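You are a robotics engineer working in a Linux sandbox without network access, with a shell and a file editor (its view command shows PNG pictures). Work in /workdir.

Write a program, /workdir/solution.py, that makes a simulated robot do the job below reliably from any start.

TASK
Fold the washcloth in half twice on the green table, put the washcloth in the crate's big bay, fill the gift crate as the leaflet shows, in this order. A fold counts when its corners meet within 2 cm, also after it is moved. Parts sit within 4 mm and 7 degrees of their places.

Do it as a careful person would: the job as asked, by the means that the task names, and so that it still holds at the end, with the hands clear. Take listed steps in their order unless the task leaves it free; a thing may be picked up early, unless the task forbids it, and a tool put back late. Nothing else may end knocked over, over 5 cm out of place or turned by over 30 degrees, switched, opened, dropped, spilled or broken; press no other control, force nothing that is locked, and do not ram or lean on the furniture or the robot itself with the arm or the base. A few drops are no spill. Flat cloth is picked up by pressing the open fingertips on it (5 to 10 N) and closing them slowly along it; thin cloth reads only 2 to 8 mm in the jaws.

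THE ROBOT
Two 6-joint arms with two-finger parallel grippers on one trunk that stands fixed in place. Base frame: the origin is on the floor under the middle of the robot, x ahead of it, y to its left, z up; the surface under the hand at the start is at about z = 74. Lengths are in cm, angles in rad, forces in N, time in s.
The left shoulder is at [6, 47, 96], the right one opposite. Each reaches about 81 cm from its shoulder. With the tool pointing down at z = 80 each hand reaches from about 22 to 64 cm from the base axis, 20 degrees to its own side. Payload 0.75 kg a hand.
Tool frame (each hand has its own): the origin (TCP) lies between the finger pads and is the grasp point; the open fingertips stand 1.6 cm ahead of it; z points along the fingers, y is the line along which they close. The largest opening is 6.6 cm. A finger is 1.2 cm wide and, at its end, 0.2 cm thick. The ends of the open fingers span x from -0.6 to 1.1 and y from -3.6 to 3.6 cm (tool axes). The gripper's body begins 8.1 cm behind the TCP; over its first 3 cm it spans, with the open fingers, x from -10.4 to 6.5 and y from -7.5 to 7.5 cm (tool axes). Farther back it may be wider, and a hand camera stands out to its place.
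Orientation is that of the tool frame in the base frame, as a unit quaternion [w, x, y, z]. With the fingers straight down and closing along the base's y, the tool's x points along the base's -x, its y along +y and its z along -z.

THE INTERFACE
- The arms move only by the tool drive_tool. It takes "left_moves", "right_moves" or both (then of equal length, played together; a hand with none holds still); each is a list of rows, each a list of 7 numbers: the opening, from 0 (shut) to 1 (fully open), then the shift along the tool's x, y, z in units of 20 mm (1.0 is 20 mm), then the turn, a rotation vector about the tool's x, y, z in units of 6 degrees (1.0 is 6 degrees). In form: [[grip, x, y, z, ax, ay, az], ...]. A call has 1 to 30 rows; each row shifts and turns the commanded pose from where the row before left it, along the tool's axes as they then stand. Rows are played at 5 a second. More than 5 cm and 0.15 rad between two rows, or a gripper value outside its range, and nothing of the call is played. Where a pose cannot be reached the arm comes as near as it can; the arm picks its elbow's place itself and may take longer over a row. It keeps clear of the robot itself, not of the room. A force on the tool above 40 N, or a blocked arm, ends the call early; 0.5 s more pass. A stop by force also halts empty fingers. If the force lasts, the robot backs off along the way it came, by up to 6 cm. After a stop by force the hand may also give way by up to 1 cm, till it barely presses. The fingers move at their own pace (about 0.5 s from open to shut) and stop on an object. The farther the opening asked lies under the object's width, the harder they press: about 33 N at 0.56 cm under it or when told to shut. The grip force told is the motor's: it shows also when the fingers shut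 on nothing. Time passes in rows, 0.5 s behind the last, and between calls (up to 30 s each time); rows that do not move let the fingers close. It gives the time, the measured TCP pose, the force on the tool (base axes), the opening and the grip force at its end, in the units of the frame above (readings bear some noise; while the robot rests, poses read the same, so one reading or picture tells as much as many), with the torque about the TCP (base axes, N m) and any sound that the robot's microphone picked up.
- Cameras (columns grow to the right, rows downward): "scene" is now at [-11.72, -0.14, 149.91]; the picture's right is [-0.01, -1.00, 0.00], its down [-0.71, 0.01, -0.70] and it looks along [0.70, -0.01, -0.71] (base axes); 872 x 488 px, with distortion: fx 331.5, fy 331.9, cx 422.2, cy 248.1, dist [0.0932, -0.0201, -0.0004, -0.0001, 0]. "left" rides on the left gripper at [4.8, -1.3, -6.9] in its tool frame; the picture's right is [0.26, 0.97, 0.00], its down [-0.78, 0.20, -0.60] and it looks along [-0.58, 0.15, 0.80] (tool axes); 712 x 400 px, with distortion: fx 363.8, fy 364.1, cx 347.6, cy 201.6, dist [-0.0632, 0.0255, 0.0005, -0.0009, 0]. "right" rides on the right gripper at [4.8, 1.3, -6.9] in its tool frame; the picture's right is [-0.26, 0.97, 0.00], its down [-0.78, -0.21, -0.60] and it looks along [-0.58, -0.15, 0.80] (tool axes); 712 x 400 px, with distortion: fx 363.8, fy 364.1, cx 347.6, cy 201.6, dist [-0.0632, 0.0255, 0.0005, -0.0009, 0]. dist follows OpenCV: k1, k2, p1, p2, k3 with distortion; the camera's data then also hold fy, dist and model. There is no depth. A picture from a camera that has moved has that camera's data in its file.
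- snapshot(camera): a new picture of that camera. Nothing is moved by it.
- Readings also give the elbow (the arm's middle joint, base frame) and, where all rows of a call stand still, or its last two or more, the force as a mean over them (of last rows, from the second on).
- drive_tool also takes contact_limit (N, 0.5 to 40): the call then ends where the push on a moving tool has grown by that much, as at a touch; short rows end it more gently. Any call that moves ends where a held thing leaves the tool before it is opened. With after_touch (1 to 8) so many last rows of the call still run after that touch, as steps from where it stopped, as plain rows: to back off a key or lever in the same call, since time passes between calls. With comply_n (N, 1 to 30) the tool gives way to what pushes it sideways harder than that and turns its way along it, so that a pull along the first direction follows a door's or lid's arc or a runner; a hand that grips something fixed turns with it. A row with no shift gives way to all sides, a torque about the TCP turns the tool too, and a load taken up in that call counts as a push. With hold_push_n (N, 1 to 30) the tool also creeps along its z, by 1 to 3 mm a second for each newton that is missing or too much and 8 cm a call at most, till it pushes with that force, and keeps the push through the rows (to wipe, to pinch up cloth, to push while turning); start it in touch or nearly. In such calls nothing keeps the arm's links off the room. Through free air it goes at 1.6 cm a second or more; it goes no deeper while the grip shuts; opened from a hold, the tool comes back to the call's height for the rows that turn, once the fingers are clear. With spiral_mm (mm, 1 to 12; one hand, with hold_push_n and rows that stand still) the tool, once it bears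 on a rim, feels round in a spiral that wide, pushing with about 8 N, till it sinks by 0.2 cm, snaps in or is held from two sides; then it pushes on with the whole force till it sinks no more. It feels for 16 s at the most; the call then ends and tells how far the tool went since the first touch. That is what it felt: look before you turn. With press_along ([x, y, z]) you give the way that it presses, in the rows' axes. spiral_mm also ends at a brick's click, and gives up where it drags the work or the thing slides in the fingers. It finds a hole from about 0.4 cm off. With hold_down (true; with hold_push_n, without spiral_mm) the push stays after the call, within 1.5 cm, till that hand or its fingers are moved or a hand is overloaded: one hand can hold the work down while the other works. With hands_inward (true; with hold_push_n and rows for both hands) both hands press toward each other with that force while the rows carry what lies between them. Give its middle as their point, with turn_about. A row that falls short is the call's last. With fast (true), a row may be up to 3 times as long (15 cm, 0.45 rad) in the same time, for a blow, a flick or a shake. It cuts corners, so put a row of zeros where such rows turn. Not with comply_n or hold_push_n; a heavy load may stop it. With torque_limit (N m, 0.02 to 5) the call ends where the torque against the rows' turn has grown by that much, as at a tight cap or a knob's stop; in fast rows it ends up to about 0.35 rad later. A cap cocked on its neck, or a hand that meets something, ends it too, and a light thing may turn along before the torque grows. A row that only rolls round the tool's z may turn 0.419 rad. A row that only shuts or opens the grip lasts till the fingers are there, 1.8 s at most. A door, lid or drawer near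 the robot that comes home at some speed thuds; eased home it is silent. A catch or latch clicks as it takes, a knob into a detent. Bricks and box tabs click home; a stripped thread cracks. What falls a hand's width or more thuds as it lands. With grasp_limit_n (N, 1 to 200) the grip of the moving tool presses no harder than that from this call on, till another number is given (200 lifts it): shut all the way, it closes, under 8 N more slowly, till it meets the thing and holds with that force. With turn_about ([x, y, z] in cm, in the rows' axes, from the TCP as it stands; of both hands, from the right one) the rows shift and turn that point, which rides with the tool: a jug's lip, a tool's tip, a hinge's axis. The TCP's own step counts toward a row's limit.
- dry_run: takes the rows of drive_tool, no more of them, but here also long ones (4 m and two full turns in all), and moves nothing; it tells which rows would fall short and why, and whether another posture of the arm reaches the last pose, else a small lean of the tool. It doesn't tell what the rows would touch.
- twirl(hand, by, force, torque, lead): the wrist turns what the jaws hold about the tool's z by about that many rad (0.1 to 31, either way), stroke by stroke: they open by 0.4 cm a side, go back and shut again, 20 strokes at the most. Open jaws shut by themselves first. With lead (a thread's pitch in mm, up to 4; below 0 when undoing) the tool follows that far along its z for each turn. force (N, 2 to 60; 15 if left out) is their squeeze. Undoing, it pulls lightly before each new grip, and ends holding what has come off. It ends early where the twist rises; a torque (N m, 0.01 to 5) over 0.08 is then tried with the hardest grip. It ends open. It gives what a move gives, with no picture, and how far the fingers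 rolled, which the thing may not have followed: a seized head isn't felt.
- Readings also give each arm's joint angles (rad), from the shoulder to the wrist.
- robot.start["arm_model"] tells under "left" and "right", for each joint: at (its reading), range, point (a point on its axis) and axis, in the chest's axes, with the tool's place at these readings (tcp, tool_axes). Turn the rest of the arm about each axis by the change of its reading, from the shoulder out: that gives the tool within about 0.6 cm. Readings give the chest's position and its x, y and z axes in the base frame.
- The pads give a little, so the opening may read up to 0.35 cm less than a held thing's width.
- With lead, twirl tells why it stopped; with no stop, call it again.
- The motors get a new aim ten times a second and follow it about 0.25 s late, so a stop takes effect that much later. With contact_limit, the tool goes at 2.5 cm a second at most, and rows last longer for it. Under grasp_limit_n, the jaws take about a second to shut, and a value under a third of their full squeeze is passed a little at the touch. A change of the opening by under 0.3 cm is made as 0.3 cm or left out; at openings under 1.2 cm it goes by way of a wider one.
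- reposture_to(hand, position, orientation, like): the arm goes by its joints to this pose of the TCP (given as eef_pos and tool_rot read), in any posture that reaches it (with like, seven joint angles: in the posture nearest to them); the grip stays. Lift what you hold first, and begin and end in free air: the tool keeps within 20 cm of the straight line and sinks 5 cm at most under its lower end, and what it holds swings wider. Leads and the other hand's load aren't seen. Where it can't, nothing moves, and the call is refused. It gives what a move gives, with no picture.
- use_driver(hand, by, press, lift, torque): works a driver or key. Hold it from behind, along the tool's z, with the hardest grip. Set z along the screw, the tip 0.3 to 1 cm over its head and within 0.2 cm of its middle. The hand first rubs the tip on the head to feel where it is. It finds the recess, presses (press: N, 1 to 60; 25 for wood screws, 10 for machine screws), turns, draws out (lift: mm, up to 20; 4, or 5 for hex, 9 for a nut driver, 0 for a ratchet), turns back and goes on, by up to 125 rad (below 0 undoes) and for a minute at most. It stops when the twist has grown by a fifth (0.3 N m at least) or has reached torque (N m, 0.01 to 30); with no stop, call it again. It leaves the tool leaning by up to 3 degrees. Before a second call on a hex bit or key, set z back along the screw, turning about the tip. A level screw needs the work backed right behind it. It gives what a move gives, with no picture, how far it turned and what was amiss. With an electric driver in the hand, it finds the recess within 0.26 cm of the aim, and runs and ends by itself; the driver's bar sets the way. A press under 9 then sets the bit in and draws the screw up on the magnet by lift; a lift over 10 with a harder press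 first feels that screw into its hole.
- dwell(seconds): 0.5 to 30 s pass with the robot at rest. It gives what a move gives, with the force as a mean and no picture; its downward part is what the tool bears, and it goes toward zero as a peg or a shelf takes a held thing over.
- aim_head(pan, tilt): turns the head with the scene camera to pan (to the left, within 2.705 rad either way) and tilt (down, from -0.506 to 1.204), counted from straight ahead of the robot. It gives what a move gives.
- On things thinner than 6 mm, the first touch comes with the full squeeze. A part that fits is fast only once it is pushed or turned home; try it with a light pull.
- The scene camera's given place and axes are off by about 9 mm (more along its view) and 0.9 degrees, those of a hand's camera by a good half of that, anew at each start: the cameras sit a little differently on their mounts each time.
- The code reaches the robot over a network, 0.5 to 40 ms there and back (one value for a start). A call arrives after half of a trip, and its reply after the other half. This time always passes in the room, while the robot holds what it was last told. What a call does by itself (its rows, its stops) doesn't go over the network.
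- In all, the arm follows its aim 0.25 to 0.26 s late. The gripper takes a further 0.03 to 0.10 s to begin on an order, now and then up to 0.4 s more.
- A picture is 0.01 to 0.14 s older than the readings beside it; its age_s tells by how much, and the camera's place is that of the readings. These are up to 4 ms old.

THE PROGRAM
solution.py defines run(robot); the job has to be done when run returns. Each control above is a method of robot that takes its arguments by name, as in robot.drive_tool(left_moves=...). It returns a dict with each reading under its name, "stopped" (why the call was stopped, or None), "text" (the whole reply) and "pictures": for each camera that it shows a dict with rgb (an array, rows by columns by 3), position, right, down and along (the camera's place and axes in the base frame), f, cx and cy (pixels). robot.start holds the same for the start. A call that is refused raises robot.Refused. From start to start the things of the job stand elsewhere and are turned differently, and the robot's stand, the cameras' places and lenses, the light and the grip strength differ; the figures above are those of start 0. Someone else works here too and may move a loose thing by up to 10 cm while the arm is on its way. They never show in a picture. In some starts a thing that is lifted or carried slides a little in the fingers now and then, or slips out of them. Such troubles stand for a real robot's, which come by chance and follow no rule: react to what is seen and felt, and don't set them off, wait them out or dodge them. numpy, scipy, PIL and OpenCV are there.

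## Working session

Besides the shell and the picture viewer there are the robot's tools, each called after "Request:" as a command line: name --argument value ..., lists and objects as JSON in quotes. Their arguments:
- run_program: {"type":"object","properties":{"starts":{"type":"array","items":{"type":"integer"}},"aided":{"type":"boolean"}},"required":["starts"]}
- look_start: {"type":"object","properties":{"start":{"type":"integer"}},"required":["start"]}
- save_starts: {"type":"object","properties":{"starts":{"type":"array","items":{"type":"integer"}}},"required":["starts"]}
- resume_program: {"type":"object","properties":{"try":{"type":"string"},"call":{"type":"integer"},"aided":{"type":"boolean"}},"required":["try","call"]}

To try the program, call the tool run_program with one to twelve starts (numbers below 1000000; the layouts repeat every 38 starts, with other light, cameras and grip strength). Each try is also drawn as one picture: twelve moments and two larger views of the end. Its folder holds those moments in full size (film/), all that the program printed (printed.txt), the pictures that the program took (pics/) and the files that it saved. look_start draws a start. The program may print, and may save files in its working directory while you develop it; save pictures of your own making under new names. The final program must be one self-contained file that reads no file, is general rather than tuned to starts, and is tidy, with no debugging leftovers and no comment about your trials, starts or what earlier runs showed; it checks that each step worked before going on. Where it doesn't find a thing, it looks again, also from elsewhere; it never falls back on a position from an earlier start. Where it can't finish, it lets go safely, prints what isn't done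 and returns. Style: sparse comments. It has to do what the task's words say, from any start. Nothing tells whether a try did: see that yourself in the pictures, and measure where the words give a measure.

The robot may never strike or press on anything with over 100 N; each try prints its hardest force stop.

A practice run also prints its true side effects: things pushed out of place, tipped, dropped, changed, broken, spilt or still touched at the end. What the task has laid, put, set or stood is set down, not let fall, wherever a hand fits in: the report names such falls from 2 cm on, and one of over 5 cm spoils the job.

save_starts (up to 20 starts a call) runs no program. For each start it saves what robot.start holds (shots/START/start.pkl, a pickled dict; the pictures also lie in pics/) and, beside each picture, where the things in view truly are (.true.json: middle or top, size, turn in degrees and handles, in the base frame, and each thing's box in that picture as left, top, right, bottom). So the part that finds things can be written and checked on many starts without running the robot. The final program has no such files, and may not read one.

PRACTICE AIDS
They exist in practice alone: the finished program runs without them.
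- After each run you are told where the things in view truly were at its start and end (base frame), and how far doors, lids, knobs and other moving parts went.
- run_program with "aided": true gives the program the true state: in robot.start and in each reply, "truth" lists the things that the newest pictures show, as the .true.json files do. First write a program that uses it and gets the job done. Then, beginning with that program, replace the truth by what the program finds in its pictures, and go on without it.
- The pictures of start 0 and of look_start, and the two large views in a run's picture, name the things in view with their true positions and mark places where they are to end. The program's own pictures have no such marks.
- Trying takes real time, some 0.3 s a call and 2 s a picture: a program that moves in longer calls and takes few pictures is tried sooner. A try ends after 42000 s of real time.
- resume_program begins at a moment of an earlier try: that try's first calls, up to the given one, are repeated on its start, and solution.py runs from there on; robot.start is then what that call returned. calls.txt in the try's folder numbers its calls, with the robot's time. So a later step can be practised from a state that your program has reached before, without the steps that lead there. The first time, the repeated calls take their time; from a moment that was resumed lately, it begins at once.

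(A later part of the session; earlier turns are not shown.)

```bash
cd /workdir && cat src/d_world.py
```

```text
from src.c_robot import *


# Where things are

def boxes_at(T, boxes):
    """Boxes that were moved and turned by quarters."""
    corners = [apply(T, np.reshape(box[:6], (3, 2)).T.astype(float)) for box in boxes]
    return [(*np.c_[P.min(0), P.max(0)].ravel(), box[6]) for P, box in zip(corners, boxes)]


CRATE = [(-10.2, 10.2, -17.1, 17.1, 0, 0.6, "wood"), (-9.6, 9.6, -3.7, -3.1, 0.6, 5.2, "wood"),
         (-10.2, -9.6, -17.1, 17.1, 0, 5.2, "wood"), (9.6, 10.2, -17.1, 17.1, 0, 5.2, "wood"),
         (-9.6, 9.6, -17.1, -16.5, 0, 5.2, "wood"), (-9.6, 9.6, 16.5, 17.1, 0, 5.2, "wood")]
RACK = [(-10.4, 10.4, -5.6, 5.6, 0, 1.4, "rack")]
PLATES = {
    "long": [(-9.5, 9.5, -0.15, 0.15, 0, 2.1, "purple")]
    + [(a, b, -0.15, 0.15, 2.1, 4.2, "purple") for a, b in ((-9.5, -3.45), (-3.05, 3.05), (3.45, 9.5))],
    "short": [(-6.3, 6.3, -0.15, 0.15, 2.2, 4.2, "purple")]
    + [(a, b, -0.15, 0.15, 0, 2.2, "purple") for a, b in ((-6.3, -0.18), (0.18, 6.3))],
    "card": [(-2.5, 2.5, -0.1, 0.1, 0, 5.6, "card")]}
SLOTS = (("long", pose((0, 4.5, 0.4))), ("short", pose((-3.2, 0, 0.4))), ("short", pose((-3.2, -4.5, 0.4))),
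         ("card", pose((7.25, -2.2, 0.4))))


def rack_shape(slots):
    return Shape(RACK + [box for kind, T in slots for box in boxes_at(T, PLATES[kind])])


JARS = {paint: Shape(tubes=[(2.5, 0, 7.05, paint), (1.28, 7.05, 9.76, paint)], step=0.3) for paint in ("orange", "blue")}
JARS |= {paint: Shape(tubes=[(2.6, 0, top, paint)], step=0.3)
         for paint, top in (("pink", 7.4), ("green", 7.4), ("white", 6.4), ("black", 6.4))}
LEAFLET = Shape([(0, 1, -21, 21, 0, 28.2, "card")], step=5)
PLAY = np.radians((0.06, 0.1, 0.1, 0.3, 0.3, 0.3))
PARTS = {"scene": slice(0, 6), "crate": slice(6, 9), "rack": slice(9, 12), "left": slice(12, 30),
         "right": slice(30, 48), "held": slice(48, 54)}


def on_plane(view, camera, uv, z):
    d = view.rays(uv) @ camera[:3, :3].T
    return camera[:3, 3] + d * ((z - camera[2, 3]) / np.minimum(d[..., 2:], -0.05))


def blobs(mask, least=30):
    """Outlines of a mask's patches, the largest first."""
    found = cv2.findContours(mask.astype(np.uint8), cv2.RETR_EXTERNAL, cv2.CHAIN_APPROX_NONE)[0]
    return [c[:, 0].astype(float) for c in sorted(found, key=cv2.contourArea, reverse=True) if cv2.contourArea(c) > least]


def rectangle(P):
    """Middle, length, width and the long side's angle of the smallest rectangle round points."""
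    middle, (a, b), angle = cv2.minAreaRect(P[:, :2].astype(np.float32))
    return vec(*middle), max(a, b), min(a, b), np.radians(angle + 90 * (b > a))


def locate_jar(view, camera, paint, spots):
    """The spot on which a jar's colour best fills its outline without spilling over, and the score."""
    tubes = JARS[paint].tubes
    spots = spots[view.shows(camera, spots + Z * (tubes[-1][2] - 0.3), paint) > 0.5]
    if not len(spots):
        return None, 0.0
    ahead = unit((spots - camera[:3, 3]) * (1, 1, 0))
    frames = np.stack([ahead, np.cross(Z, ahead), np.broadcast_to(Z, ahead.shape)], 1)
    turn = np.linspace(0, 2 * np.pi, 8, endpoint=False)
    inside = [(0.75 * r * np.cos(a), 0.75 * r * np.sin(a), z) for r, _, top, _ in tubes for a in turn
              for z in (top - 0.1, top - 1.2)]
    r, _, top, _ = tubes[-1]
    outside = [((r + 0.9) * np.cos(a), (r + 0.9) * np.sin(a), top + 0.2) for a in np.linspace(-1, 1, 5)]
    outside += [(0, s * (tubes[0][0] + 0.8), tubes[0][2] - d) for s in (-1, 1) for d in (0, 1, 2)]
    foot = [(0, s * 1.6, z) for s in (-1, 0, 1) for z in (0.8, 2, 3.2)]
    def share(P, *paints):
        return view.shows(camera, spots[:, None] + np.array(P) @ frames, *paints).mean(1)

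    score = share(inside, paint) - share(outside, paint) - 0.5 * share(foot, "table") + 0.2 * share(outside, "table")
    return spots[score.argmax()], score.max()


def table_spots(x0, x1, y0, y1, step):
    return np.stack(np.meshgrid(np.arange(x0, x1, step), np.arange(y0, y1, step), [TABLE]), -1).reshape(-1, 3)


class World:
    """A Kalman filter over the crate, the rack, a held thing and the errors of the scene camera and both arms."""

    def __init__(self, body):
        self.body = body
        arm = np.r_[0.4, 0.4, 0.4, np.radians((0.45, 0.45, 0.45, 0.8, 1, 1, 1.5, 1.5, 2.5)), PLAY]
        self.x = np.zeros(54)
        self.cov = np.diag(np.r_[0.6, 0.6, 1.0, [0.01] * 3, np.zeros(6), arm, arm, np.zeros(6)] ** 2)
        for arm in body.arms:
            arm.error = self.x[PARTS[arm.name]]
        self.shapes = {"crate": Shape(CRATE), "rack": rack_shape(SLOTS)}
        self.found, self.jars, self.packed, self.leaflet = set(), {}, {}, None
        self.front = self.right_end = self.left_end = self.holder = self.grip = None
        self.tones = {}

    def look(self, arm=None):
        name = arm.name if arm else "scene"
        view = View(self.body.robot.snapshot(camera=name)["pictures"][name])
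        view.arm = arm
        for other in self.body.arms:
            if other is arm:
                arm.mask_fingers(view)
            else:
                other.mask_arm(view, self.camera(view))
        tone, share = view.table_tone()
        if share > self.tones.get(name, (0, -1))[1]:
            self.tones[name] = tone, share
        view.sort_colours(self.tones[name][0])
        return view

    def hold(self, arm, shape, grip, doubt):
        """From now on a shape rides with a hand, at about the pose grip in its frame; with no hand it stands there."""
        self.drop()
        self.holder, self.grip, self.shapes["held"] = arm, grip, shape
        self.reset("held", 0, doubt)
        if arm:
            arm.load = apply(grip, shape.hull[::1 + len(shape.hull) // 120])

    def drop(self):
        if self.holder:
            self.holder.load = np.zeros((0, 3))
        self.holder = self.grip = None

    def in_hand(self, x=None):
        return self.grip @ twist((self.x if x is None else x)[PARTS["held"]])

    def solids(self, *without):
        """Everything known to stand on the table, as shapes and their poses."""
        things = {name: (self.shapes[name], self.place(name)) for name in self.found}
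        things |= {paint: (JARS[paint], pose(p)) for paint, p in self.jars.items()}
        things |= {paint: (JARS[paint], self.place("crate") @ pose(p)) for paint, p in self.packed.items()}
        if self.leaflet is not None:
            things["leaflet"] = LEAFLET, self.leaflet
        return [thing for name, thing in things.items() if name not in without]

    def clearance(self, P, radius=0.0, without=(), floor=True):
        """How near points come to things; up to 3 cm is told."""
        radius = np.broadcast_to(radius, len(P))
        least = min(3.0, (P[:, 2] - radius).min() - TABLE) if floor else 3.0
        for shape, T in self.solids(*without):
            Q = apply(inv(T), P)
            near = np.linalg.norm(Q - shape.middle, axis=1) - radius < shape.radius + least
            if near.any():
                least = min(least, (shape.distance(Q[near]) - radius[near]).min())
        return least

    def place(self, name, x=None):
        x = self.x if x is None else x
        if name == "held":
            return (self.holder.tool(error=x[PARTS[self.holder.name]]) if self.holder else pose()) @ self.in_hand(x)
        x, y, yaw = x[PARTS[name]]
        return pose((x, y, TABLE), rexp(Z * yaw))

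    def camera(self, view, x=None):
        x = self.x if x is None else x
        if view.arm:
            return view.arm.tool(error=x[PARTS[view.arm.name]]) @ view.arm.mount
        return view.told @ twist(x[PARTS["scene"]])

    def reset(self, name, value, doubt):
        part = PARTS[name]
        self.x[part] = value
        self.cov[part], self.cov[:, part] = 0, 0
        self.cov[part, part] = np.diag(vec(*doubt) ** 2)

    def age(self):
        """The play in a joint is forgotten as the joint moves."""
        for arm in self.body.arms:
            i = np.arange(len(self.x))[PARTS[arm.name]][12:]
            keep = np.exp(-arm.travel / 0.12 - arm.travel.max() / 1.0)
            self.x[i] *= keep
            self.cov[i] *= keep[:, None]
            self.cov[:, i] *= keep
            self.cov[i, i] += (1 - keep ** 2) * PLAY ** 2
            arm.travel = np.zeros(6)

    def relation(self, view, name):
        """A thing's pose in the camera as a function of the state, its slopes, and the doubt about it."""
        def seen(x):
            return inv(self.camera(view, x)) @ self.place(name, x)

        H = slopes(lambda d: seen(self.x + d), len(self.x))
        J = slopes(lambda d: twist(d) @ seen(self.x), 6)
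        noise = J @ np.diag(vec(0.03, 0.03, 0.06, 0.001, 0.001, 0.001) ** 2) @ J.T
        for _, _, top, _ in self.shapes[name].tubes[:1]:
            tilts = 0.03 * np.array([(0, top, 0, 1, 0, 0), (-top, 0, 0, 0, 1, 0)])
            noise += tilts.T @ tilts
        return seen, H, H @ self.cov @ H.T + noise

    def around(self, name):
        """All that may hide a thing or show behind it."""
        held = [(self.shapes["held"], self.place("held"))] if self.grip is not None and name != "held" else []
        return self.solids(name) + held

    def match(self, view, name):
        """A thing's pose in a picture, the information on it, the share of its edges found, and the surprise."""
        self.age()
        seen, _, cov = self.relation(view, name)
        reach = 14 if name == "held" and view.arm else 8
        M, info, share = match_shape(view, self.shapes[name], self.place(name), seen(self.x), cov, self.around(name), reach)
        miss = untwist(inv(seen(self.x)) @ M)
        return M, info, share, miss @ np.linalg.solve(cov, miss)

    def loosen(self, name, times):
        """Allows for a thing having been pushed, or having slid in the fingers."""
        if name != "held":
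            spread = np.diag((1.5, 1.5, 0.08))
        elif self.holder:
            spread = slopes(lambda d: twist(d) @ self.in_hand(), 6) * (0.6, 0.02, 0.6, 0.004, 0.1, 0.004)
        else:
            spread = np.diag((1.0, 1.0, 0, 0, 0, 0))
        self.cov[PARTS[name], PARTS[name]] += times ** 2 * spread @ spread.T

    def observe(self, view, name, least=0.55):
        """Takes in what a picture shows of the crate, the rack or the held thing. Tells whether it was found."""
        M, info, share, surprise = self.match(view, name)
        limit = 12 if view.arm or name == "held" else 4
        stages = ((0.3, 0.75), (1, 0.65))
        if name == "held":
            stages = ((1, 0.75), (3, least))[:2 if self.holder else bool(self.shapes[name].tubes)]
        for times, enough in stages:
            if share >= enough and surprise <= limit:
                break
            cov = self.cov.copy()
            self.loosen(name, times)
            wide = self.match(view, name)
            self.body.note("wide", times, share, surprise, wide[2:])
            if wide[2] > max(0.68 if name == "held" else least, share + (0.15 if surprise <= limit else -0.03)):
                M, info, share, surprise = wide
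            else:
                self.cov = cov
        self.body.note("observe", name, view.arm and view.arm.name, share, surprise, untwist(inv(self.relation(view, name)[0](self.x)) @ M))
        if share < least:
            return False
        start = self.x.copy()
        for _ in range(3):
            seen, H, cov = self.relation(view, name)
            gain = self.cov @ H.T @ np.linalg.inv(cov)
            self.x[:] = start + gain @ (untwist(inv(seen(self.x)) @ M) + H @ (self.x - start))
        self.cov -= gain @ (cov - np.linalg.inv(info + np.linalg.inv(cov))) @ gain.T
        self.cov = (self.cov + self.cov.T) / 2
        return True

    def find(self, view, name):
        """Finds the crate or the rack anywhere in a picture."""
        paints, height, size, turn = {"crate": (("wood",), 3.0, (35, 24), np.pi / 2),
                                      "rack": (("wood", "purple"), 1.5, (22, 14), 0)}[name]
        mask = cv2.morphologyEx(view.mask(*paints).astype(np.uint8), cv2.MORPH_CLOSE, np.ones((3, 3)))
        mask = cv2.morphologyEx(mask, cv2.MORPH_OPEN, np.ones((5, 5)))
        before, tries = (self.x.copy(), self.cov.copy()), []
        for outline in blobs(mask, 300)[:4]:
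            middle, length, width, yaw = rectangle(on_plane(view, self.camera(view), outline, TABLE + height))
            for half in (0, np.pi) if np.abs(vec(length, width) / size - 1).max() < 0.35 else ():
                value = (*middle, (yaw + turn + half + np.pi) % (2 * np.pi) - np.pi)
                self.reset(name, value, (1.5, 1.5, 0.08))
                tries.append((self.match(view, name)[2], value))
        if tries:
            self.reset(name, max(tries)[1], (1.5, 1.5, 0.08))
            if self.observe(view, name):
                self.found.add(name)
                return True
        self.x[:], self.cov = before
        return False

    def track(self, view, name):
        """Looks for the crate or the rack where it stood, and then anywhere."""
        return name in self.found and self.observe(view, name, 0.7) or self.find(view, name)

    def find_table(self, view):
        """The green table's near edge and its ends."""
        spots = table_spots(15, 100, -95, 75, 0.5).reshape(340, 170, 3)
        green = view.shows(self.camera(view), spots, "table", "cloth") > 0.5
        self.front = spots[0, np.argmax(green[130:230].mean(0) > 0.5), 0]
        self.right_end = spots[np.argmax(green[:, 30:].mean(1) > 0.4), 0, 1]
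        self.left_end = spots[-1 - np.argmax(green[::-1, 30:].mean(1) > 0.4), 0, 1]

    def find_leaflet(self, view):
        """The leaflet is a tent whose white front rises from the table."""
        camera, best = self.camera(view), 0.6
        across = np.linspace(-20, 20, 9)
        probes = (([(0.25, y, 0.7) for y in across], "white", 0.2), ([(-0.9, y, 0) for y in across], "table", 0.25),
                  ([(0.36 * z, y, z) for y in across for z in (4, 10, 20)], "white", 0.35),
                  ([(0.36 * z, y, z) for y in (-21.8, 21.8) for z in (2, 5)], "table", 0.2))
        spots = table_spots(45, 95, -35, 40, 0.7)
        spots = spots[view.shows(camera, spots + 2 * Z + 0.7 * X, "table") < 0.5]
        for yaw in range(-30, 31, 2) if len(spots) else ():
            score = sum(weight * view.shows(camera, spots[:, None] + np.array(P) @ rz(yaw).T, paint).mean(1)
                        for P, paint, weight in probes)
            if score.max() > best:
                best, self.leaflet = score.max(), pose(spots[score.argmax()], rz(yaw) @ ry(20))

    def find_jar(self, view, paint):
        """Looks for a jar where it stood and then all over the green table, and takes note of where it stands."""
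        camera, known = self.camera(view), self.jars.get(paint)
        areas = [table_spots(self.front, 100, self.right_end, 30, 0.5)]
        if known is not None:
            areas.insert(0, table_spots(known[0] - 2, known[0] + 2, known[1] - 2, known[1] + 2, 0.4))
        for spots in areas:
            for shape, T in self.solids(*JARS):
                spots = spots[shape.distance(apply(inv(T), spots + 0.3 * Z)) > 1.5]
            if self.leaflet is not None:
                Q = apply(inv(self.leaflet), spots)
                spots = spots[(Q[:, 0] < 0) | (np.abs(Q[:, 1]) > 22)]
            spot, score = locate_jar(view, camera, paint, spots)
            self.body.note("jar", paint, spot, score)
            if score > 0.45:
                T, cov = pose(spot), np.diag(vec(0.5, 0.5, 0.1, 1e-3, 1e-3, 1e-3) ** 2)
                M, _, share = match_shape(view, JARS[paint], T, inv(camera) @ T, cov, self.solids(paint))
                self.body.note("fit", (camera @ M)[:3, 3], share)
                if share > 0.72:
                    self.jars[paint] = vec(*(camera @ M)[:2, 3], TABLE)
                    return True
        return False
```

```bash
cd /workdir && cat src/g_plates.py
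```

```text
from src.f_cloth import *


# The dividers and the card

# Pairs of grips, the left hand's and the right hand's: place along the plate, height, lean
GRIPS = {kind: [[pose((x, 0, z), facing(180, lean)) for x, z, lean in pair] for pair in pairs] for kind, *pairs in (
    ("long", ((-7.9, 3.5, -40), (0.9, 3.9, 12))),
    ("short", ((-5.0, 3.5, -40), (3.3, 3.9, 12)), ((-1.6, 3.8, -40), (3.3, 3.9, 26))),
    ("card", ((-2.2, 3.3, -45), (1.6, 5.4, 20))))}
SEATS = (pose((0, -10.1, 0.6), rz(180)), pose((3.25, -10.1, 0.6), rz(-90)), pose((-3.25, -10.1, 0.6), rz(-90)),
         pose((-10.35, 6.03, 1.2), rz(-90)))
MEETING = pose((34, 0, 80), rz(-90))
SHAPES = {kind: Shape(boxes, step=0.25) for kind, boxes in PLATES.items()}
CLAMPED = (0.2, 0.05, 0.25, 0.008, 0.02, 0.008)
SEATED = (0.15, 0.1, 0.3, 0.01, 0.02, 0.005)


def clamped(grip):
    """A plate's pose in the hand once the pads have squared it."""
    R = rexp(np.cross(grip[:3, 1], Y * np.sign(grip[1, 1]))) @ grip[:3, :3]
    return pose(grip[:3, 3] * (1, 0, 1), R)


def entry(kind):
    """Poses of a plate relative to its seat: one corner goes in first and bears on that end of the slot.
    The card is also pressed flat against the crate's wall."""
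    if kind == "card":
        end, steps = -1, ((-0.6, -0.45, 4.8, 12, 3), (-0.6, -0.45, 3.4, 12, 3), (-0.6, 0.3, 3.4, 12, 3),
                          (-0.6, 0.3, 2.2, 12, 3), (0.3, 0.3, 2.2, 12, 3), (0.45, 0.35, 2.2, 2, 2),
                          (0.4, 0.3, 1.7, -1.5, 1), (0.05, 0.08, 1.2, 0, 0), (0, 0.03, 0.45, 0, 0))
    else:
        tilt = 6 if kind == "long" else 9
        end, steps = 1, ((-0.25, 0, 5.8, tilt, 0), (-0.25, 0, 3.9, tilt, 0), (0.15, 0, 3.8, tilt, 0),
                         (0.22, 0, 3.8, 0, 0), (0, 0, 2.7, 0, 0), (0, 0, -0.1, 0, 0))
    half = PLATES[kind][0][1]
    return [pose((end * (half + x), y, z), rx(roll) @ ry(end * tilt)) @ pose(-end * half * X)
            for x, y, z, tilt, roll in steps]


class Fitting(Folding):
    def holds_plate(self, arm, kind):
        return -0.17 < arm.width - 2 * PLATES[kind][0][3] < 0.15

    def rack_grips(self, index):
        """The plate's frame in the rack, taken from either end, and the pair of grips that the left hand has room for."""
        world, (kind, slot) = self.world, SLOTS[index]
        world.shapes["rack"] = rack_shape(SLOTS[index + 1:])
        found = [(frame, pair) for least in (0.5, 0.25) for pair in GRIPS[kind] for frame in (slot, slot @ pose(R=rz(180)))
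                 for T in [world.place("rack") @ frame @ pair[0]]
                 if self.fits(self.left, [T, T @ pose(-2.5 * Z), T @ pose(-5.5 * Z), shifted(T, 3 * Z)], 2.4, least=least)]
        world.shapes["rack"] = rack_shape(SLOTS[index:])
        if not found:
            raise Trouble("the rack is out of reach")
        return found[0]

    def sees_rack(self):
        """Plates may lean in their slots; then the bare rack is matched."""
        world = self.world
        view, full = world.look(self.left), world.shapes["rack"]
        if world.observe(view, "rack", 0.65):
            return True
        world.shapes["rack"] = rack_shape(())
        found = world.observe(view, "rack")
        world.shapes["rack"] = full
        return found

    def straddle(self, arm, T):
        """Brings the fingers to either side of a plate. Tells whether they got there."""
        body, near, arm.opening = self.body, T @ pose(-3.2 * Z), 2.2
        body.go(arm, near, step=1.2)
        body.settle({arm: near}, 0.4, 2)
        stopped = body.go(arm, T, step=1.0)
        body.note("straddle", stopped, untwist(inv(T) @ arm.tool()))
        if not stopped and np.linalg.norm((T - arm.tool())[:3, 3]) < 1.0:
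            body.settle({arm: T}, 0.15, 2)
        return not stopped and np.linalg.norm((T - arm.tool())[:3, 3]) < 0.6

    def draw_plate(self, index):
        """The left hand takes a plate out of the rack. Gives the grip that this leaves for the right hand."""
        body, world, arm = self.body, self.world, self.left
        kind = SLOTS[index][0]
        for _ in range(5):
            frame, (grip, other) = self.rack_grips(index)
            arm.opening, planned = 4.5, world.place("rack") @ frame @ grip
            self.travel({arm: planned @ pose(-5.5 * Z)})
            if not self.sees_rack():
                self.survey()
                continue
            T = world.place("rack") @ frame @ grip
            if np.linalg.norm((T - planned)[:3, 3]) > 1:
                continue
            if self.straddle(arm, T):
                break
            self.back_off(arm, 2.4)
        else:
            raise Trouble("the hand does not get to the plate in the rack")
        body.grip(arm, 0, 3)
        body.note("left grip", frame[0, 0], grip[0, 3], untwist(inv(T) @ arm.tool()), arm.width)
        world.hold(arm, SHAPES[kind], clamped(inv(arm.tool()) @ T @ inv(grip)), CLAMPED)
        world.shapes["rack"] = rack_shape(SLOTS[index + 1:])
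        world.loosen("rack", 0.05)
        out = arm.line(shifted(T, 1.5 * Z), step=0.5)
        if self.holds_plate(arm, kind):
            body.play({arm: out + arm.line(shifted(T, 5 * Z), start=out[-1], step=2.0)})
        body.note("drawn", arm.width, self.truth())
        return other

    def hand_over(self, kind, taker, grip, meeting):
        """The other hand takes the held plate by its faces. Tells whether it has it."""
        body, world, giver = self.body, self.world, self.world.holder
        for _ in range(5):
            taker.opening = 4.5
            self.travel({giver: meeting @ inv(world.in_hand()), taker: meeting @ grip @ pose(-6 * Z)}, last=taker)
            if giver.width < 0.04:
                return False
            if self.watch(["held"], world.look(), world.look(taker)):
                if self.plate_off(meeting) > 1.5:
                    continue
                if self.clamp(kind, taker, grip):
                    self.back_off(giver, min(OPEN, giver.width + 2.1))
                    return True
            world.loosen("held", 1)
        return False

    def clamp(self, kind, arm, grip):
        """Closes a hand on the faces of the plate before it. Tells whether it holds."""
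        body, world = self.body, self.world
        T = world.place("held") @ grip
        if self.straddle(arm, T):
            body.grip(arm, 0, 3)
        body.note("clamp", arm.name, untwist(inv(T) @ arm.tool()), arm.width, self.truth())
        if not self.holds_plate(arm, kind):
            self.back_off(arm, 2.4)
            return False
        world.hold(arm, SHAPES[kind], clamped(inv(arm.tool()) @ world.place("held")), CLAMPED)
        return True

    def back_off(self, arm, opening):
        away = arm.line(arm.target() @ pose(-7 * Z), step=1.8)
        self.body.play({arm: [arm.aim] * 2 + away}, {arm: [opening]})

    def plate_off(self, T):
        """How far the held or standing plate is from a pose, at the worst of its points."""
        P = self.world.shapes["held"].P
        return np.linalg.norm(apply(inv(T) @ self.world.place("held"), P) - P, axis=1).max()

    def watch(self, names, *views):
        """Takes in what pictures show of things. Tells whether all were found."""
        return np.any([[self.world.observe(view, name, 0.45) for name in names] for view in views], 0).all()

    def gauge_card(self):
        """The hand that holds the card sees only its edge, so the other one looks at its face."""
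        world, ((grip_left, grip_right),) = self.world, GRIPS["card"]
        middle = MEETING @ pose((-1.6, 0, 2.8))
        self.left.opening = OPEN
        self.travel({self.left: vantage(self.left, middle[:3, 3], (MEETING @ grip_left)[:3, :3], 18),
                     self.right: middle @ pose(R=rx(40)) @ pose(-2.8 * Z) @ grip_right}, last=self.left)
        world.loosen("held", 0.7)
        world.observe(world.look(self.left), "held")
        self.body.note("gauged", self.truth())

    def enter(self, kind, way):
        """Tells whether the hand got to the end of the way; a card may be left to slide the last bit."""
        body, arm = self.body, self.right
        body.go(arm, way[0], step=0.5)
        body.settle({arm: way[0]}, 0.1)
        entered = -2 if kind == "card" else -1
        stopped = body.play({arm: arm.line(*way[1:entered], step=0.35, turn=0.03)}, contact_limit=26)
        body.note("entry", stopped, untwist(inv(way[entered - 1]) @ arm.tool()), arm.force)
        if stopped or arm.force[2] > 18:
            return False
        if kind != "card":
            body.settle({arm: way[-2]}, 0.15, 2)
        body.play({arm: arm.line(*way[entered:], step=0.4)}, contact_limit=18)
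        body.note("entered", untwist(inv(way[-1]) @ arm.tool()), arm.force, self.truth())
        return np.linalg.norm((way[-1] - arm.tool())[:3, 3]) < (1.4 if kind == "card" else 0.65)

    def insert(self, kind, seat):
        """Lowers the held plate into its slot. Tells whether it is in."""
        body, world, arm = self.body, self.world, self.right
        names = ("crate",) if kind == "card" else ("crate", "held")

        def poses():
            return [world.place("crate") @ seat @ pose(aside * Y) @ T @ inv(world.in_hand()) for T in entry(kind)]

        for attempt, aside in enumerate((0, -0.2, 0.2, 0, -0.3, 0.3, 0)):
            if kind == "card":
                self.gauge_card()
            above = shifted(poses()[0], 1.0 * Z)
            self.travel({arm: above, self.left: PARK["left"]})
            view = world.look()
            if not self.holds_plate(arm, kind):
                return False
            if not self.watch(names, view, world.look(arm)):
                world.track(view, "crate")
                continue
            body.note("hover", self.truth())
            way = poses()
            if np.linalg.norm((way[0] - above)[:3, 3]) > 2.5:
                continue
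            home = self.enter(kind, way)
            if not home:
                world.loosen("held", 0.7)
            if kind != "card":
                found = self.watch(names, world.look(), world.look(arm))
                home = self.plate_off(world.place("crate") @ seat) < 0.9 and (found or home or attempt > 1)
                body.note("seat", found, self.plate_off(world.place("crate") @ seat), self.truth())
            if home:
                return True
            body.go(arm, shifted(arm.target(), (above[2, 3] - arm.target()[2, 3]) * Z), step=0.7)
        raise Trouble(f"the {kind} plate does not go in")

    def stands_in(self, kind, T, *arms):
        """Tells whether the cameras show a plate standing free at a pose."""
        self.world.hold(None, SHAPES[kind], T, SEATED)
        seen = any(self.world.observe(self.world.look(arm), "held", 0.45) for arm in arms)
        self.body.note("stands", seen, self.plate_off(T), self.truth())
        return seen and self.plate_off(T) < 0.6


# A plate that has got away

FLIP = pose(R=rz(180))
FLAT = {kind: pose(R=rx(90)) @ pose(-shape.middle) for kind, shape in SHAPES.items()}
LYING = (0.4, 0.6, 0.4, 0.08, 0.04, 0.04)
PINCHED = (0.2, 0.15, 0.2, 0.02, 0.03, 0.03)
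# Slots and print, which tell a plate's top from its bottom
MARKS = {"long": list(product((-3.25, 3.25), [0.1], (2.6, 3.1, 3.6))), "short": list(product([0], [0.1], (0.5, 1, 1.5))),
         "card": list(product(np.linspace(-1.6, 1.6, 17), [0.1], (3.8, 4.0, 4.2, 4.4)))}


def floor_at(P, floors):
    """The height of the table, or of one of the floors, under each point."""
    camera = pose((40, 0, 900), DOWN)
    rays = unit(apply(inv(camera), P))
    return 900 - cast(camera, rays, floors)[0] * rays[:, 2]


def resting(kind, T, floors):
    """The pose in which a lying plate comes to rest from about the pose T."""
    flat = T @ inv(FLAT[kind])
    P = (0.85 * apply(FLAT[kind], SHAPES[kind].P)) @ flat[:3, :3].T
    z, *slope = linprog(X, -np.c_[np.ones(len(P)), P[:, :2]], -floor_at(P + flat[:3, 3], floors), bounds=(None, None)).x
    R = rexp(np.cross(flat[:3, 2], unit(Z - vec(*slope, 0)))) @ flat[:3, :3]
    return pose((*flat[:2, 3], z + PLATES[kind][0][3]), R) @ FLAT[kind]


def locate_plate(view, camera, kind, spots, known, slants, least):
    """The pose in which a lying plate's colour best fills its outline, or None; known upright things are left out."""
    paints = ("white",) if kind == "card" else ("purple", "pink")
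    v, u = np.nonzero(view.mask(*paints))
    rays = view.rays(np.c_[u, v])
    upright = apply(camera, rays * cast(camera, rays, known)[0][:, None])[:, 2] > TABLE + 1.6
    view.label[v[upright], u[upright]] = -1
    spots = spots[view.shows(camera, spots[:, None] + vec(X, Y, -X, -Y), *paints).mean(1) > 0.4]
    rim = np.array([(x, y, 0) for x, y in product((-1, -0.7, -0.35, 0, 0.35, 0.7, 1), repeat=2) if 1 in (abs(x), abs(y))])
    half, best = apply(FLAT[kind], SHAPES[kind].P).max(0), (least, None)
    for slant, yaw in product(slants, range(0, 180, 3)) if len(spots) else ():
        R, at = rz(yaw) @ rx(slant), spots * (1, 1, 0) + (TABLE + 1) * Z if slant else spots
        inside, outside = (view.shows(camera, at[:, None] + (rim * (half + d)) @ R.T, *paints).mean(1)
                           for d in ((-0.3, 0.4) if view.arm else (-0.8, 0.6)))
        if (inside - outside).max() > best[0]:
            best = (inside - outside).max(), pose(at[np.argmax(inside - outside)], R) @ FLAT[kind]
    return best[1]


def edge_grips(kind):
    """Poses of a hand that has a flat plate's edges between its fingertips, each with the width of that grip."""
    places = {"long": [(x, 0, 0, 4.2) for x in (-4.5, 4.5, -7.5, 7.5)], "short": [(x, 0, 0, 4.2) for x in (-2, 2, -4.5, 4.5)],
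              "card": [(0, 1.2, 90, 5.0), (1.4, 0, 0, 5.6), (-1.4, 0, 0, 5.6)]}[kind]
    for lean, (x, y, yaw, span), turn in product((0, 10, -10, 20, -20), places, (0, 180)):
        T = tip_pose(vec(x, y, -PLATES[kind][0][3]), facing(yaw + turn, lean))
        yield inv(FLAT[kind]) @ T @ pose(-0.35 * X), span


class Retrieving(Fitting):
    def floors(self):
        return [(Shape(boxes), self.world.place(name)) for name, boxes in (("rack", RACK), ("crate", CRATE))]

    def sees_lying(self, kind, more_views):
        """Looks for a plate that lies anywhere, and then along it from above, where a standing one would look thin."""
        world, shape, floors = self.world, SHAPES[kind], self.floors()

        def locate(view, spots, *search):
            spots[:, 2] = floor_at(spots, floors) + 0.3
            return locate_plate(view, world.camera(view), kind, spots, world.solids(), *search)

        def rate(T):
            world.hold(None, shape, T, LYING)
            M, _, share, _ = world.match(view, "held")
            face, marks = (view.sample(view.project(apply(M, P))) for P in (0.7 * shape.P + 0.3 * shape.middle, MARKS[kind]))
            self.body.note("rate", T[:3, 3], share, np.linalg.norm(marks - np.median(face, 0), axis=1).mean())
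            return share + np.linalg.norm(marks - np.median(face, 0), axis=1).mean() / 100

        scene, area = world.look(), table_spots(world.front + 1, 70, world.right_end + 2, world.left_end - 2, 0.4)
        hints = (locate(view, area, [0], 0.45) for view in chain([scene], more_views))
        T = next((T for T in hints if T is not None), None)
        if T is None:
            return False
        x, y, _ = middle = apply(T, shape.middle)
        arm = self.left if y > 0 else self.right
        yaw = np.degrees(np.arctan2(T[1, 0], T[0, 0]))
        poses = (vantage(arm, middle, facing(yaw + turn, lean), 25, (0, -0.05))
                 for lean in range(25, -30, -5) for turn in (0, 180, 25, 155, -25, 205))
        above = next((U for U in poses if self.fits(arm, [U])), None)
        if above is None:
            return False
        arm.opening = OPEN
        self.travel({arm: above})
        view = world.look(arm)
        T = locate(view, table_spots(x - 3, x + 3, y - 3, y + 3, 0.2), (0, 21, -21), 0.55)
        if T is not None:
            T = resting(kind, T, floors) @ inv(FLAT[kind])
            turns = range(0, 360, 90 if kind == "card" else 180)
            world.hold(None, shape, max((T @ pose(R=rz(turn)) @ FLAT[kind] for turn in turns), key=rate), LYING)
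            self.watch(["held"], view, scene)
            T = resting(kind, world.place("held"), floors)
            self.body.note("found", world.place("held")[:3].T, self.plate_off(T), self.truth())
            if self.plate_off(T) < 0.7:
                world.hold(None, shape, T, (0.2, 0.05, 0.2, 0.01, 0.02, 0.005))
        self.park()
        return T is not None

    def pass_plan(self, kind, giver, held):
        """How the other hand can take a plate that is held by its edges, each hand coming from its own side.
        Gives the taker, its pair of grips, the plate's end that these count from, and the meeting; or None."""
        taker, plans = self.left if giver is self.right else self.right, []
        for roll, yaw, end, pair in product(range(-75, 76, 15), range(0, 360, 15), (pose(), FLIP), GRIPS[kind]):
            meeting = pose((36, 0, 87), rz(yaw) @ rx(roll)) @ pose(-SHAPES[kind].middle)
            poses = {giver: meeting @ inv(held @ end), taker: meeting @ pair[taker is self.right]}
            spread = poses[self.right][1, 2] - poses[self.left][1, 2]
            if spread > 0.5 and all(arm.reaches(T, 0.1) and arm.reaches(T @ pose(-7 * Z)) for arm, T in poses.items()):
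                plans.append((spread, poses, (taker, pair, end, meeting)))
        for _, poses, plan in sorted(plans, key=lambda entry: -entry[0]):
            if apart(*(arm.hull(arm.joints(T), 2.4 if arm is taker else 6) for arm, T in poses.items())) > 0.5:
                return plan
        return None

    def pinch_edges(self, kind, arm, grip, span):
        """Presses the fingertips down on either side of the lying plate and lifts it. Tells whether they hold."""
        body, world = self.body, self.world
        T = world.place("held") @ grip
        body.go(arm, T @ pose(-0.8 * Z), step=1.0)
        body.settle({arm: T @ pose(-0.8 * Z)}, 0.1)
        if not body.play({arm: arm.line(T, step=0.3) + [arm.joints(T)] * 3}, hold_push_n=4):
            body.grip(arm, 0, 4, hold_push_n=3)
        body.note("edges", untwist(inv(T) @ arm.tool()), arm.width)
        if abs(arm.width - span + 0.15) > 0.4:
            body.grip(arm, min(OPEN, span + 1.4))
        body.go(arm, shifted(T, 1.5 * Z), shifted(T, 4 * Z), step=0.8)
        body.anchor(arm)
        body.note("edges lifted", arm.width, self.truth())
        if abs(arm.width - span + 0.15) > 0.4:
            return False
        world.hold(arm, SHAPES[kind], inv(grip), PINCHED)
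        return True

    def approach(self, arm, grip, opening):
        """Tells whether the hand, from just before its grip, sees the plate where it was."""
        before, arm.opening = self.world.place("held"), opening
        self.travel({arm: before @ grip @ pose(-6 * Z)})
        return self.world.observe(self.world.look(arm), "held", 0.35) and self.plate_off(before) < 1.5

    def lifts(self, kind, T):
        """The hands, grips and widths with which there is room to lift a plate that lies at T."""
        for arm, (grip, span) in product(self.arms, edge_grips(kind)):
            poses = [T @ grip @ pose(-0.7 * Z), T @ grip @ pose(-6 * Z), shifted(T @ grip, 4 * Z)]
            if self.fits(arm, poses, min(OPEN, span + 1.4), least=0.15):
                yield arm, grip, span

    def slides(self, kind):
        """Ways along which the lying plate can slide to where it is easy to lift, the shortest first."""
        world, P, floors = self.world, SHAPES[kind].P, self.floors()
        ways = {heading: [world.place("held")] for heading in range(0, 360, 30)}
        for step, heading in product(range(15), list(ways)):
            if heading in ways:
                T = resting(kind, shifted(ways[heading][-1], rz(heading) @ X), floors)
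                before, Q = apply(ways[heading][-1], P), apply(T, P)
                climbs = Q[:, 2].max() > before[:, 2].max() + 0.9
                overhangs = Q[:, 0].min() < min(world.front + 3, before[:, 0].min())
                if climbs or overhangs or world.clearance(Q + 0.4 * Z) < 0:
                    del ways[heading]
                    continue
                ways[heading].append(T)
                if step > 1 and all(len(list(self.lifts(kind, U))) > 5 for U in ways[heading][-2:]):
                    yield ways[heading]

    def slide_clear(self, kind):
        """Draws the lying plate along under two fingertips."""
        body, top = self.body, PLATES[kind][0][3] * Z
        presses = [inv(FLAT[kind]) @ tip_pose(top, facing(yaw, lean)) for lean in (0, 15, -15, 30, -30, 45, -45)
                   for yaw in (90, -90)]
        for way in self.slides(kind):
            for arm, press in product(self.arms, presses):
                poses = [T @ press for T in way]
                if self.fits(arm, [T @ pose(-d * Z) for T in poses for d in (0.7, 6)], 3, least=0.15):
                    if self.approach(arm, press, 3):
                        body.go(arm, poses[0], step=1.0)
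                        body.play({arm: [arm.aim] * 4}, hold_push_n=4)
                        body.play({arm: arm.line(*poses[1:], step=0.4)}, hold_push_n=4)
                        body.note("slid", apply(way[-1], SHAPES[kind].middle), untwist(inv(poses[-1]) @ arm.tool()), arm.force)
                        self.back_off(arm, 3)
                        arm.lost = True
                    return
        raise Trouble(f"the fallen {kind} plate is out of reach")

    def take_lying(self, index):
        """One hand lifts the plate by its edges and the other takes it by its faces. Gives the right hand's grip."""
        world, kind = self.world, SLOTS[index][0]
        for arm, grip, span in self.lifts(kind, world.place("held")):
            plan = self.pass_plan(kind, arm, inv(grip))
            if plan:
                break
        else:
            return self.slide_clear(kind)
        taker, pair, end, meeting = plan
        if self.approach(arm, grip, min(OPEN, span + 1.4)) and self.pinch_edges(kind, arm, grip, span):
            world.hold(arm, SHAPES[kind], world.in_hand() @ end, PINCHED)
            if self.hand_over(kind, taker, pair[taker is self.right], meeting):
                self.park(arm)
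        return pair[1]

    def take_again(self, index):
        """Draws a plate out of the crate that stands there amiss."""
        world, arm, kind = self.world, self.right, SLOTS[index][0]
        seat, grip = world.place("crate") @ SEATS[index], GRIPS[kind][0][1]
        world.hold(None, SHAPES[kind], seat, (0.4, 0.5, 0.8, 0.1, 0.07, 0.03))
        world.observe(world.look(), "held", 0.45)
        if self.plate_off(seat) < 4 and self.approach(arm, grip, 4.5) and self.clamp(kind, arm, grip):
            self.body.go(arm, seat @ pose(6 * Z) @ inv(world.in_hand()), step=0.6, turn=0.03)
        return grip

    def pack_plate(self, index):
        world, kind, seat = self.world, SLOTS[index][0], SEATS[index]
        take = standing = self.draw_plate
        for attempt in range(8):
            try:
                grip = take(index)
                if world.holder is self.left and self.holds_plate(self.left, kind):
                    self.hand_over(kind, self.right, grip, MEETING @ pose(-grip[0, 3] * X))
                inserted = world.holder is self.right and self.holds_plate(self.right, kind) and self.insert(kind, seat)
            except Slip:
                inserted = False
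            arm = world.holder
            if arm and not inserted and arm.width > 0.04:
                raise Trouble(f"the {kind} plate does not show in the hand")
            world.drop()
            if arm:
                self.back_off(arm, 1.4)
            if arm is self.right:
                standing = self.take_again
                if self.stands_in(kind, world.place("crate") @ seat, arm, None):
                    world.drop()
                    world.shapes["crate"] = Shape(world.shapes["crate"].boxes + boxes_at(seat, PLATES[kind]))
                    return
            world.drop()
            self.survey()
            take = self.take_lying if self.sees_lying(kind, self.other_views() if attempt else ()) else standing
        raise Trouble(f"the {kind} plate has got away")
```

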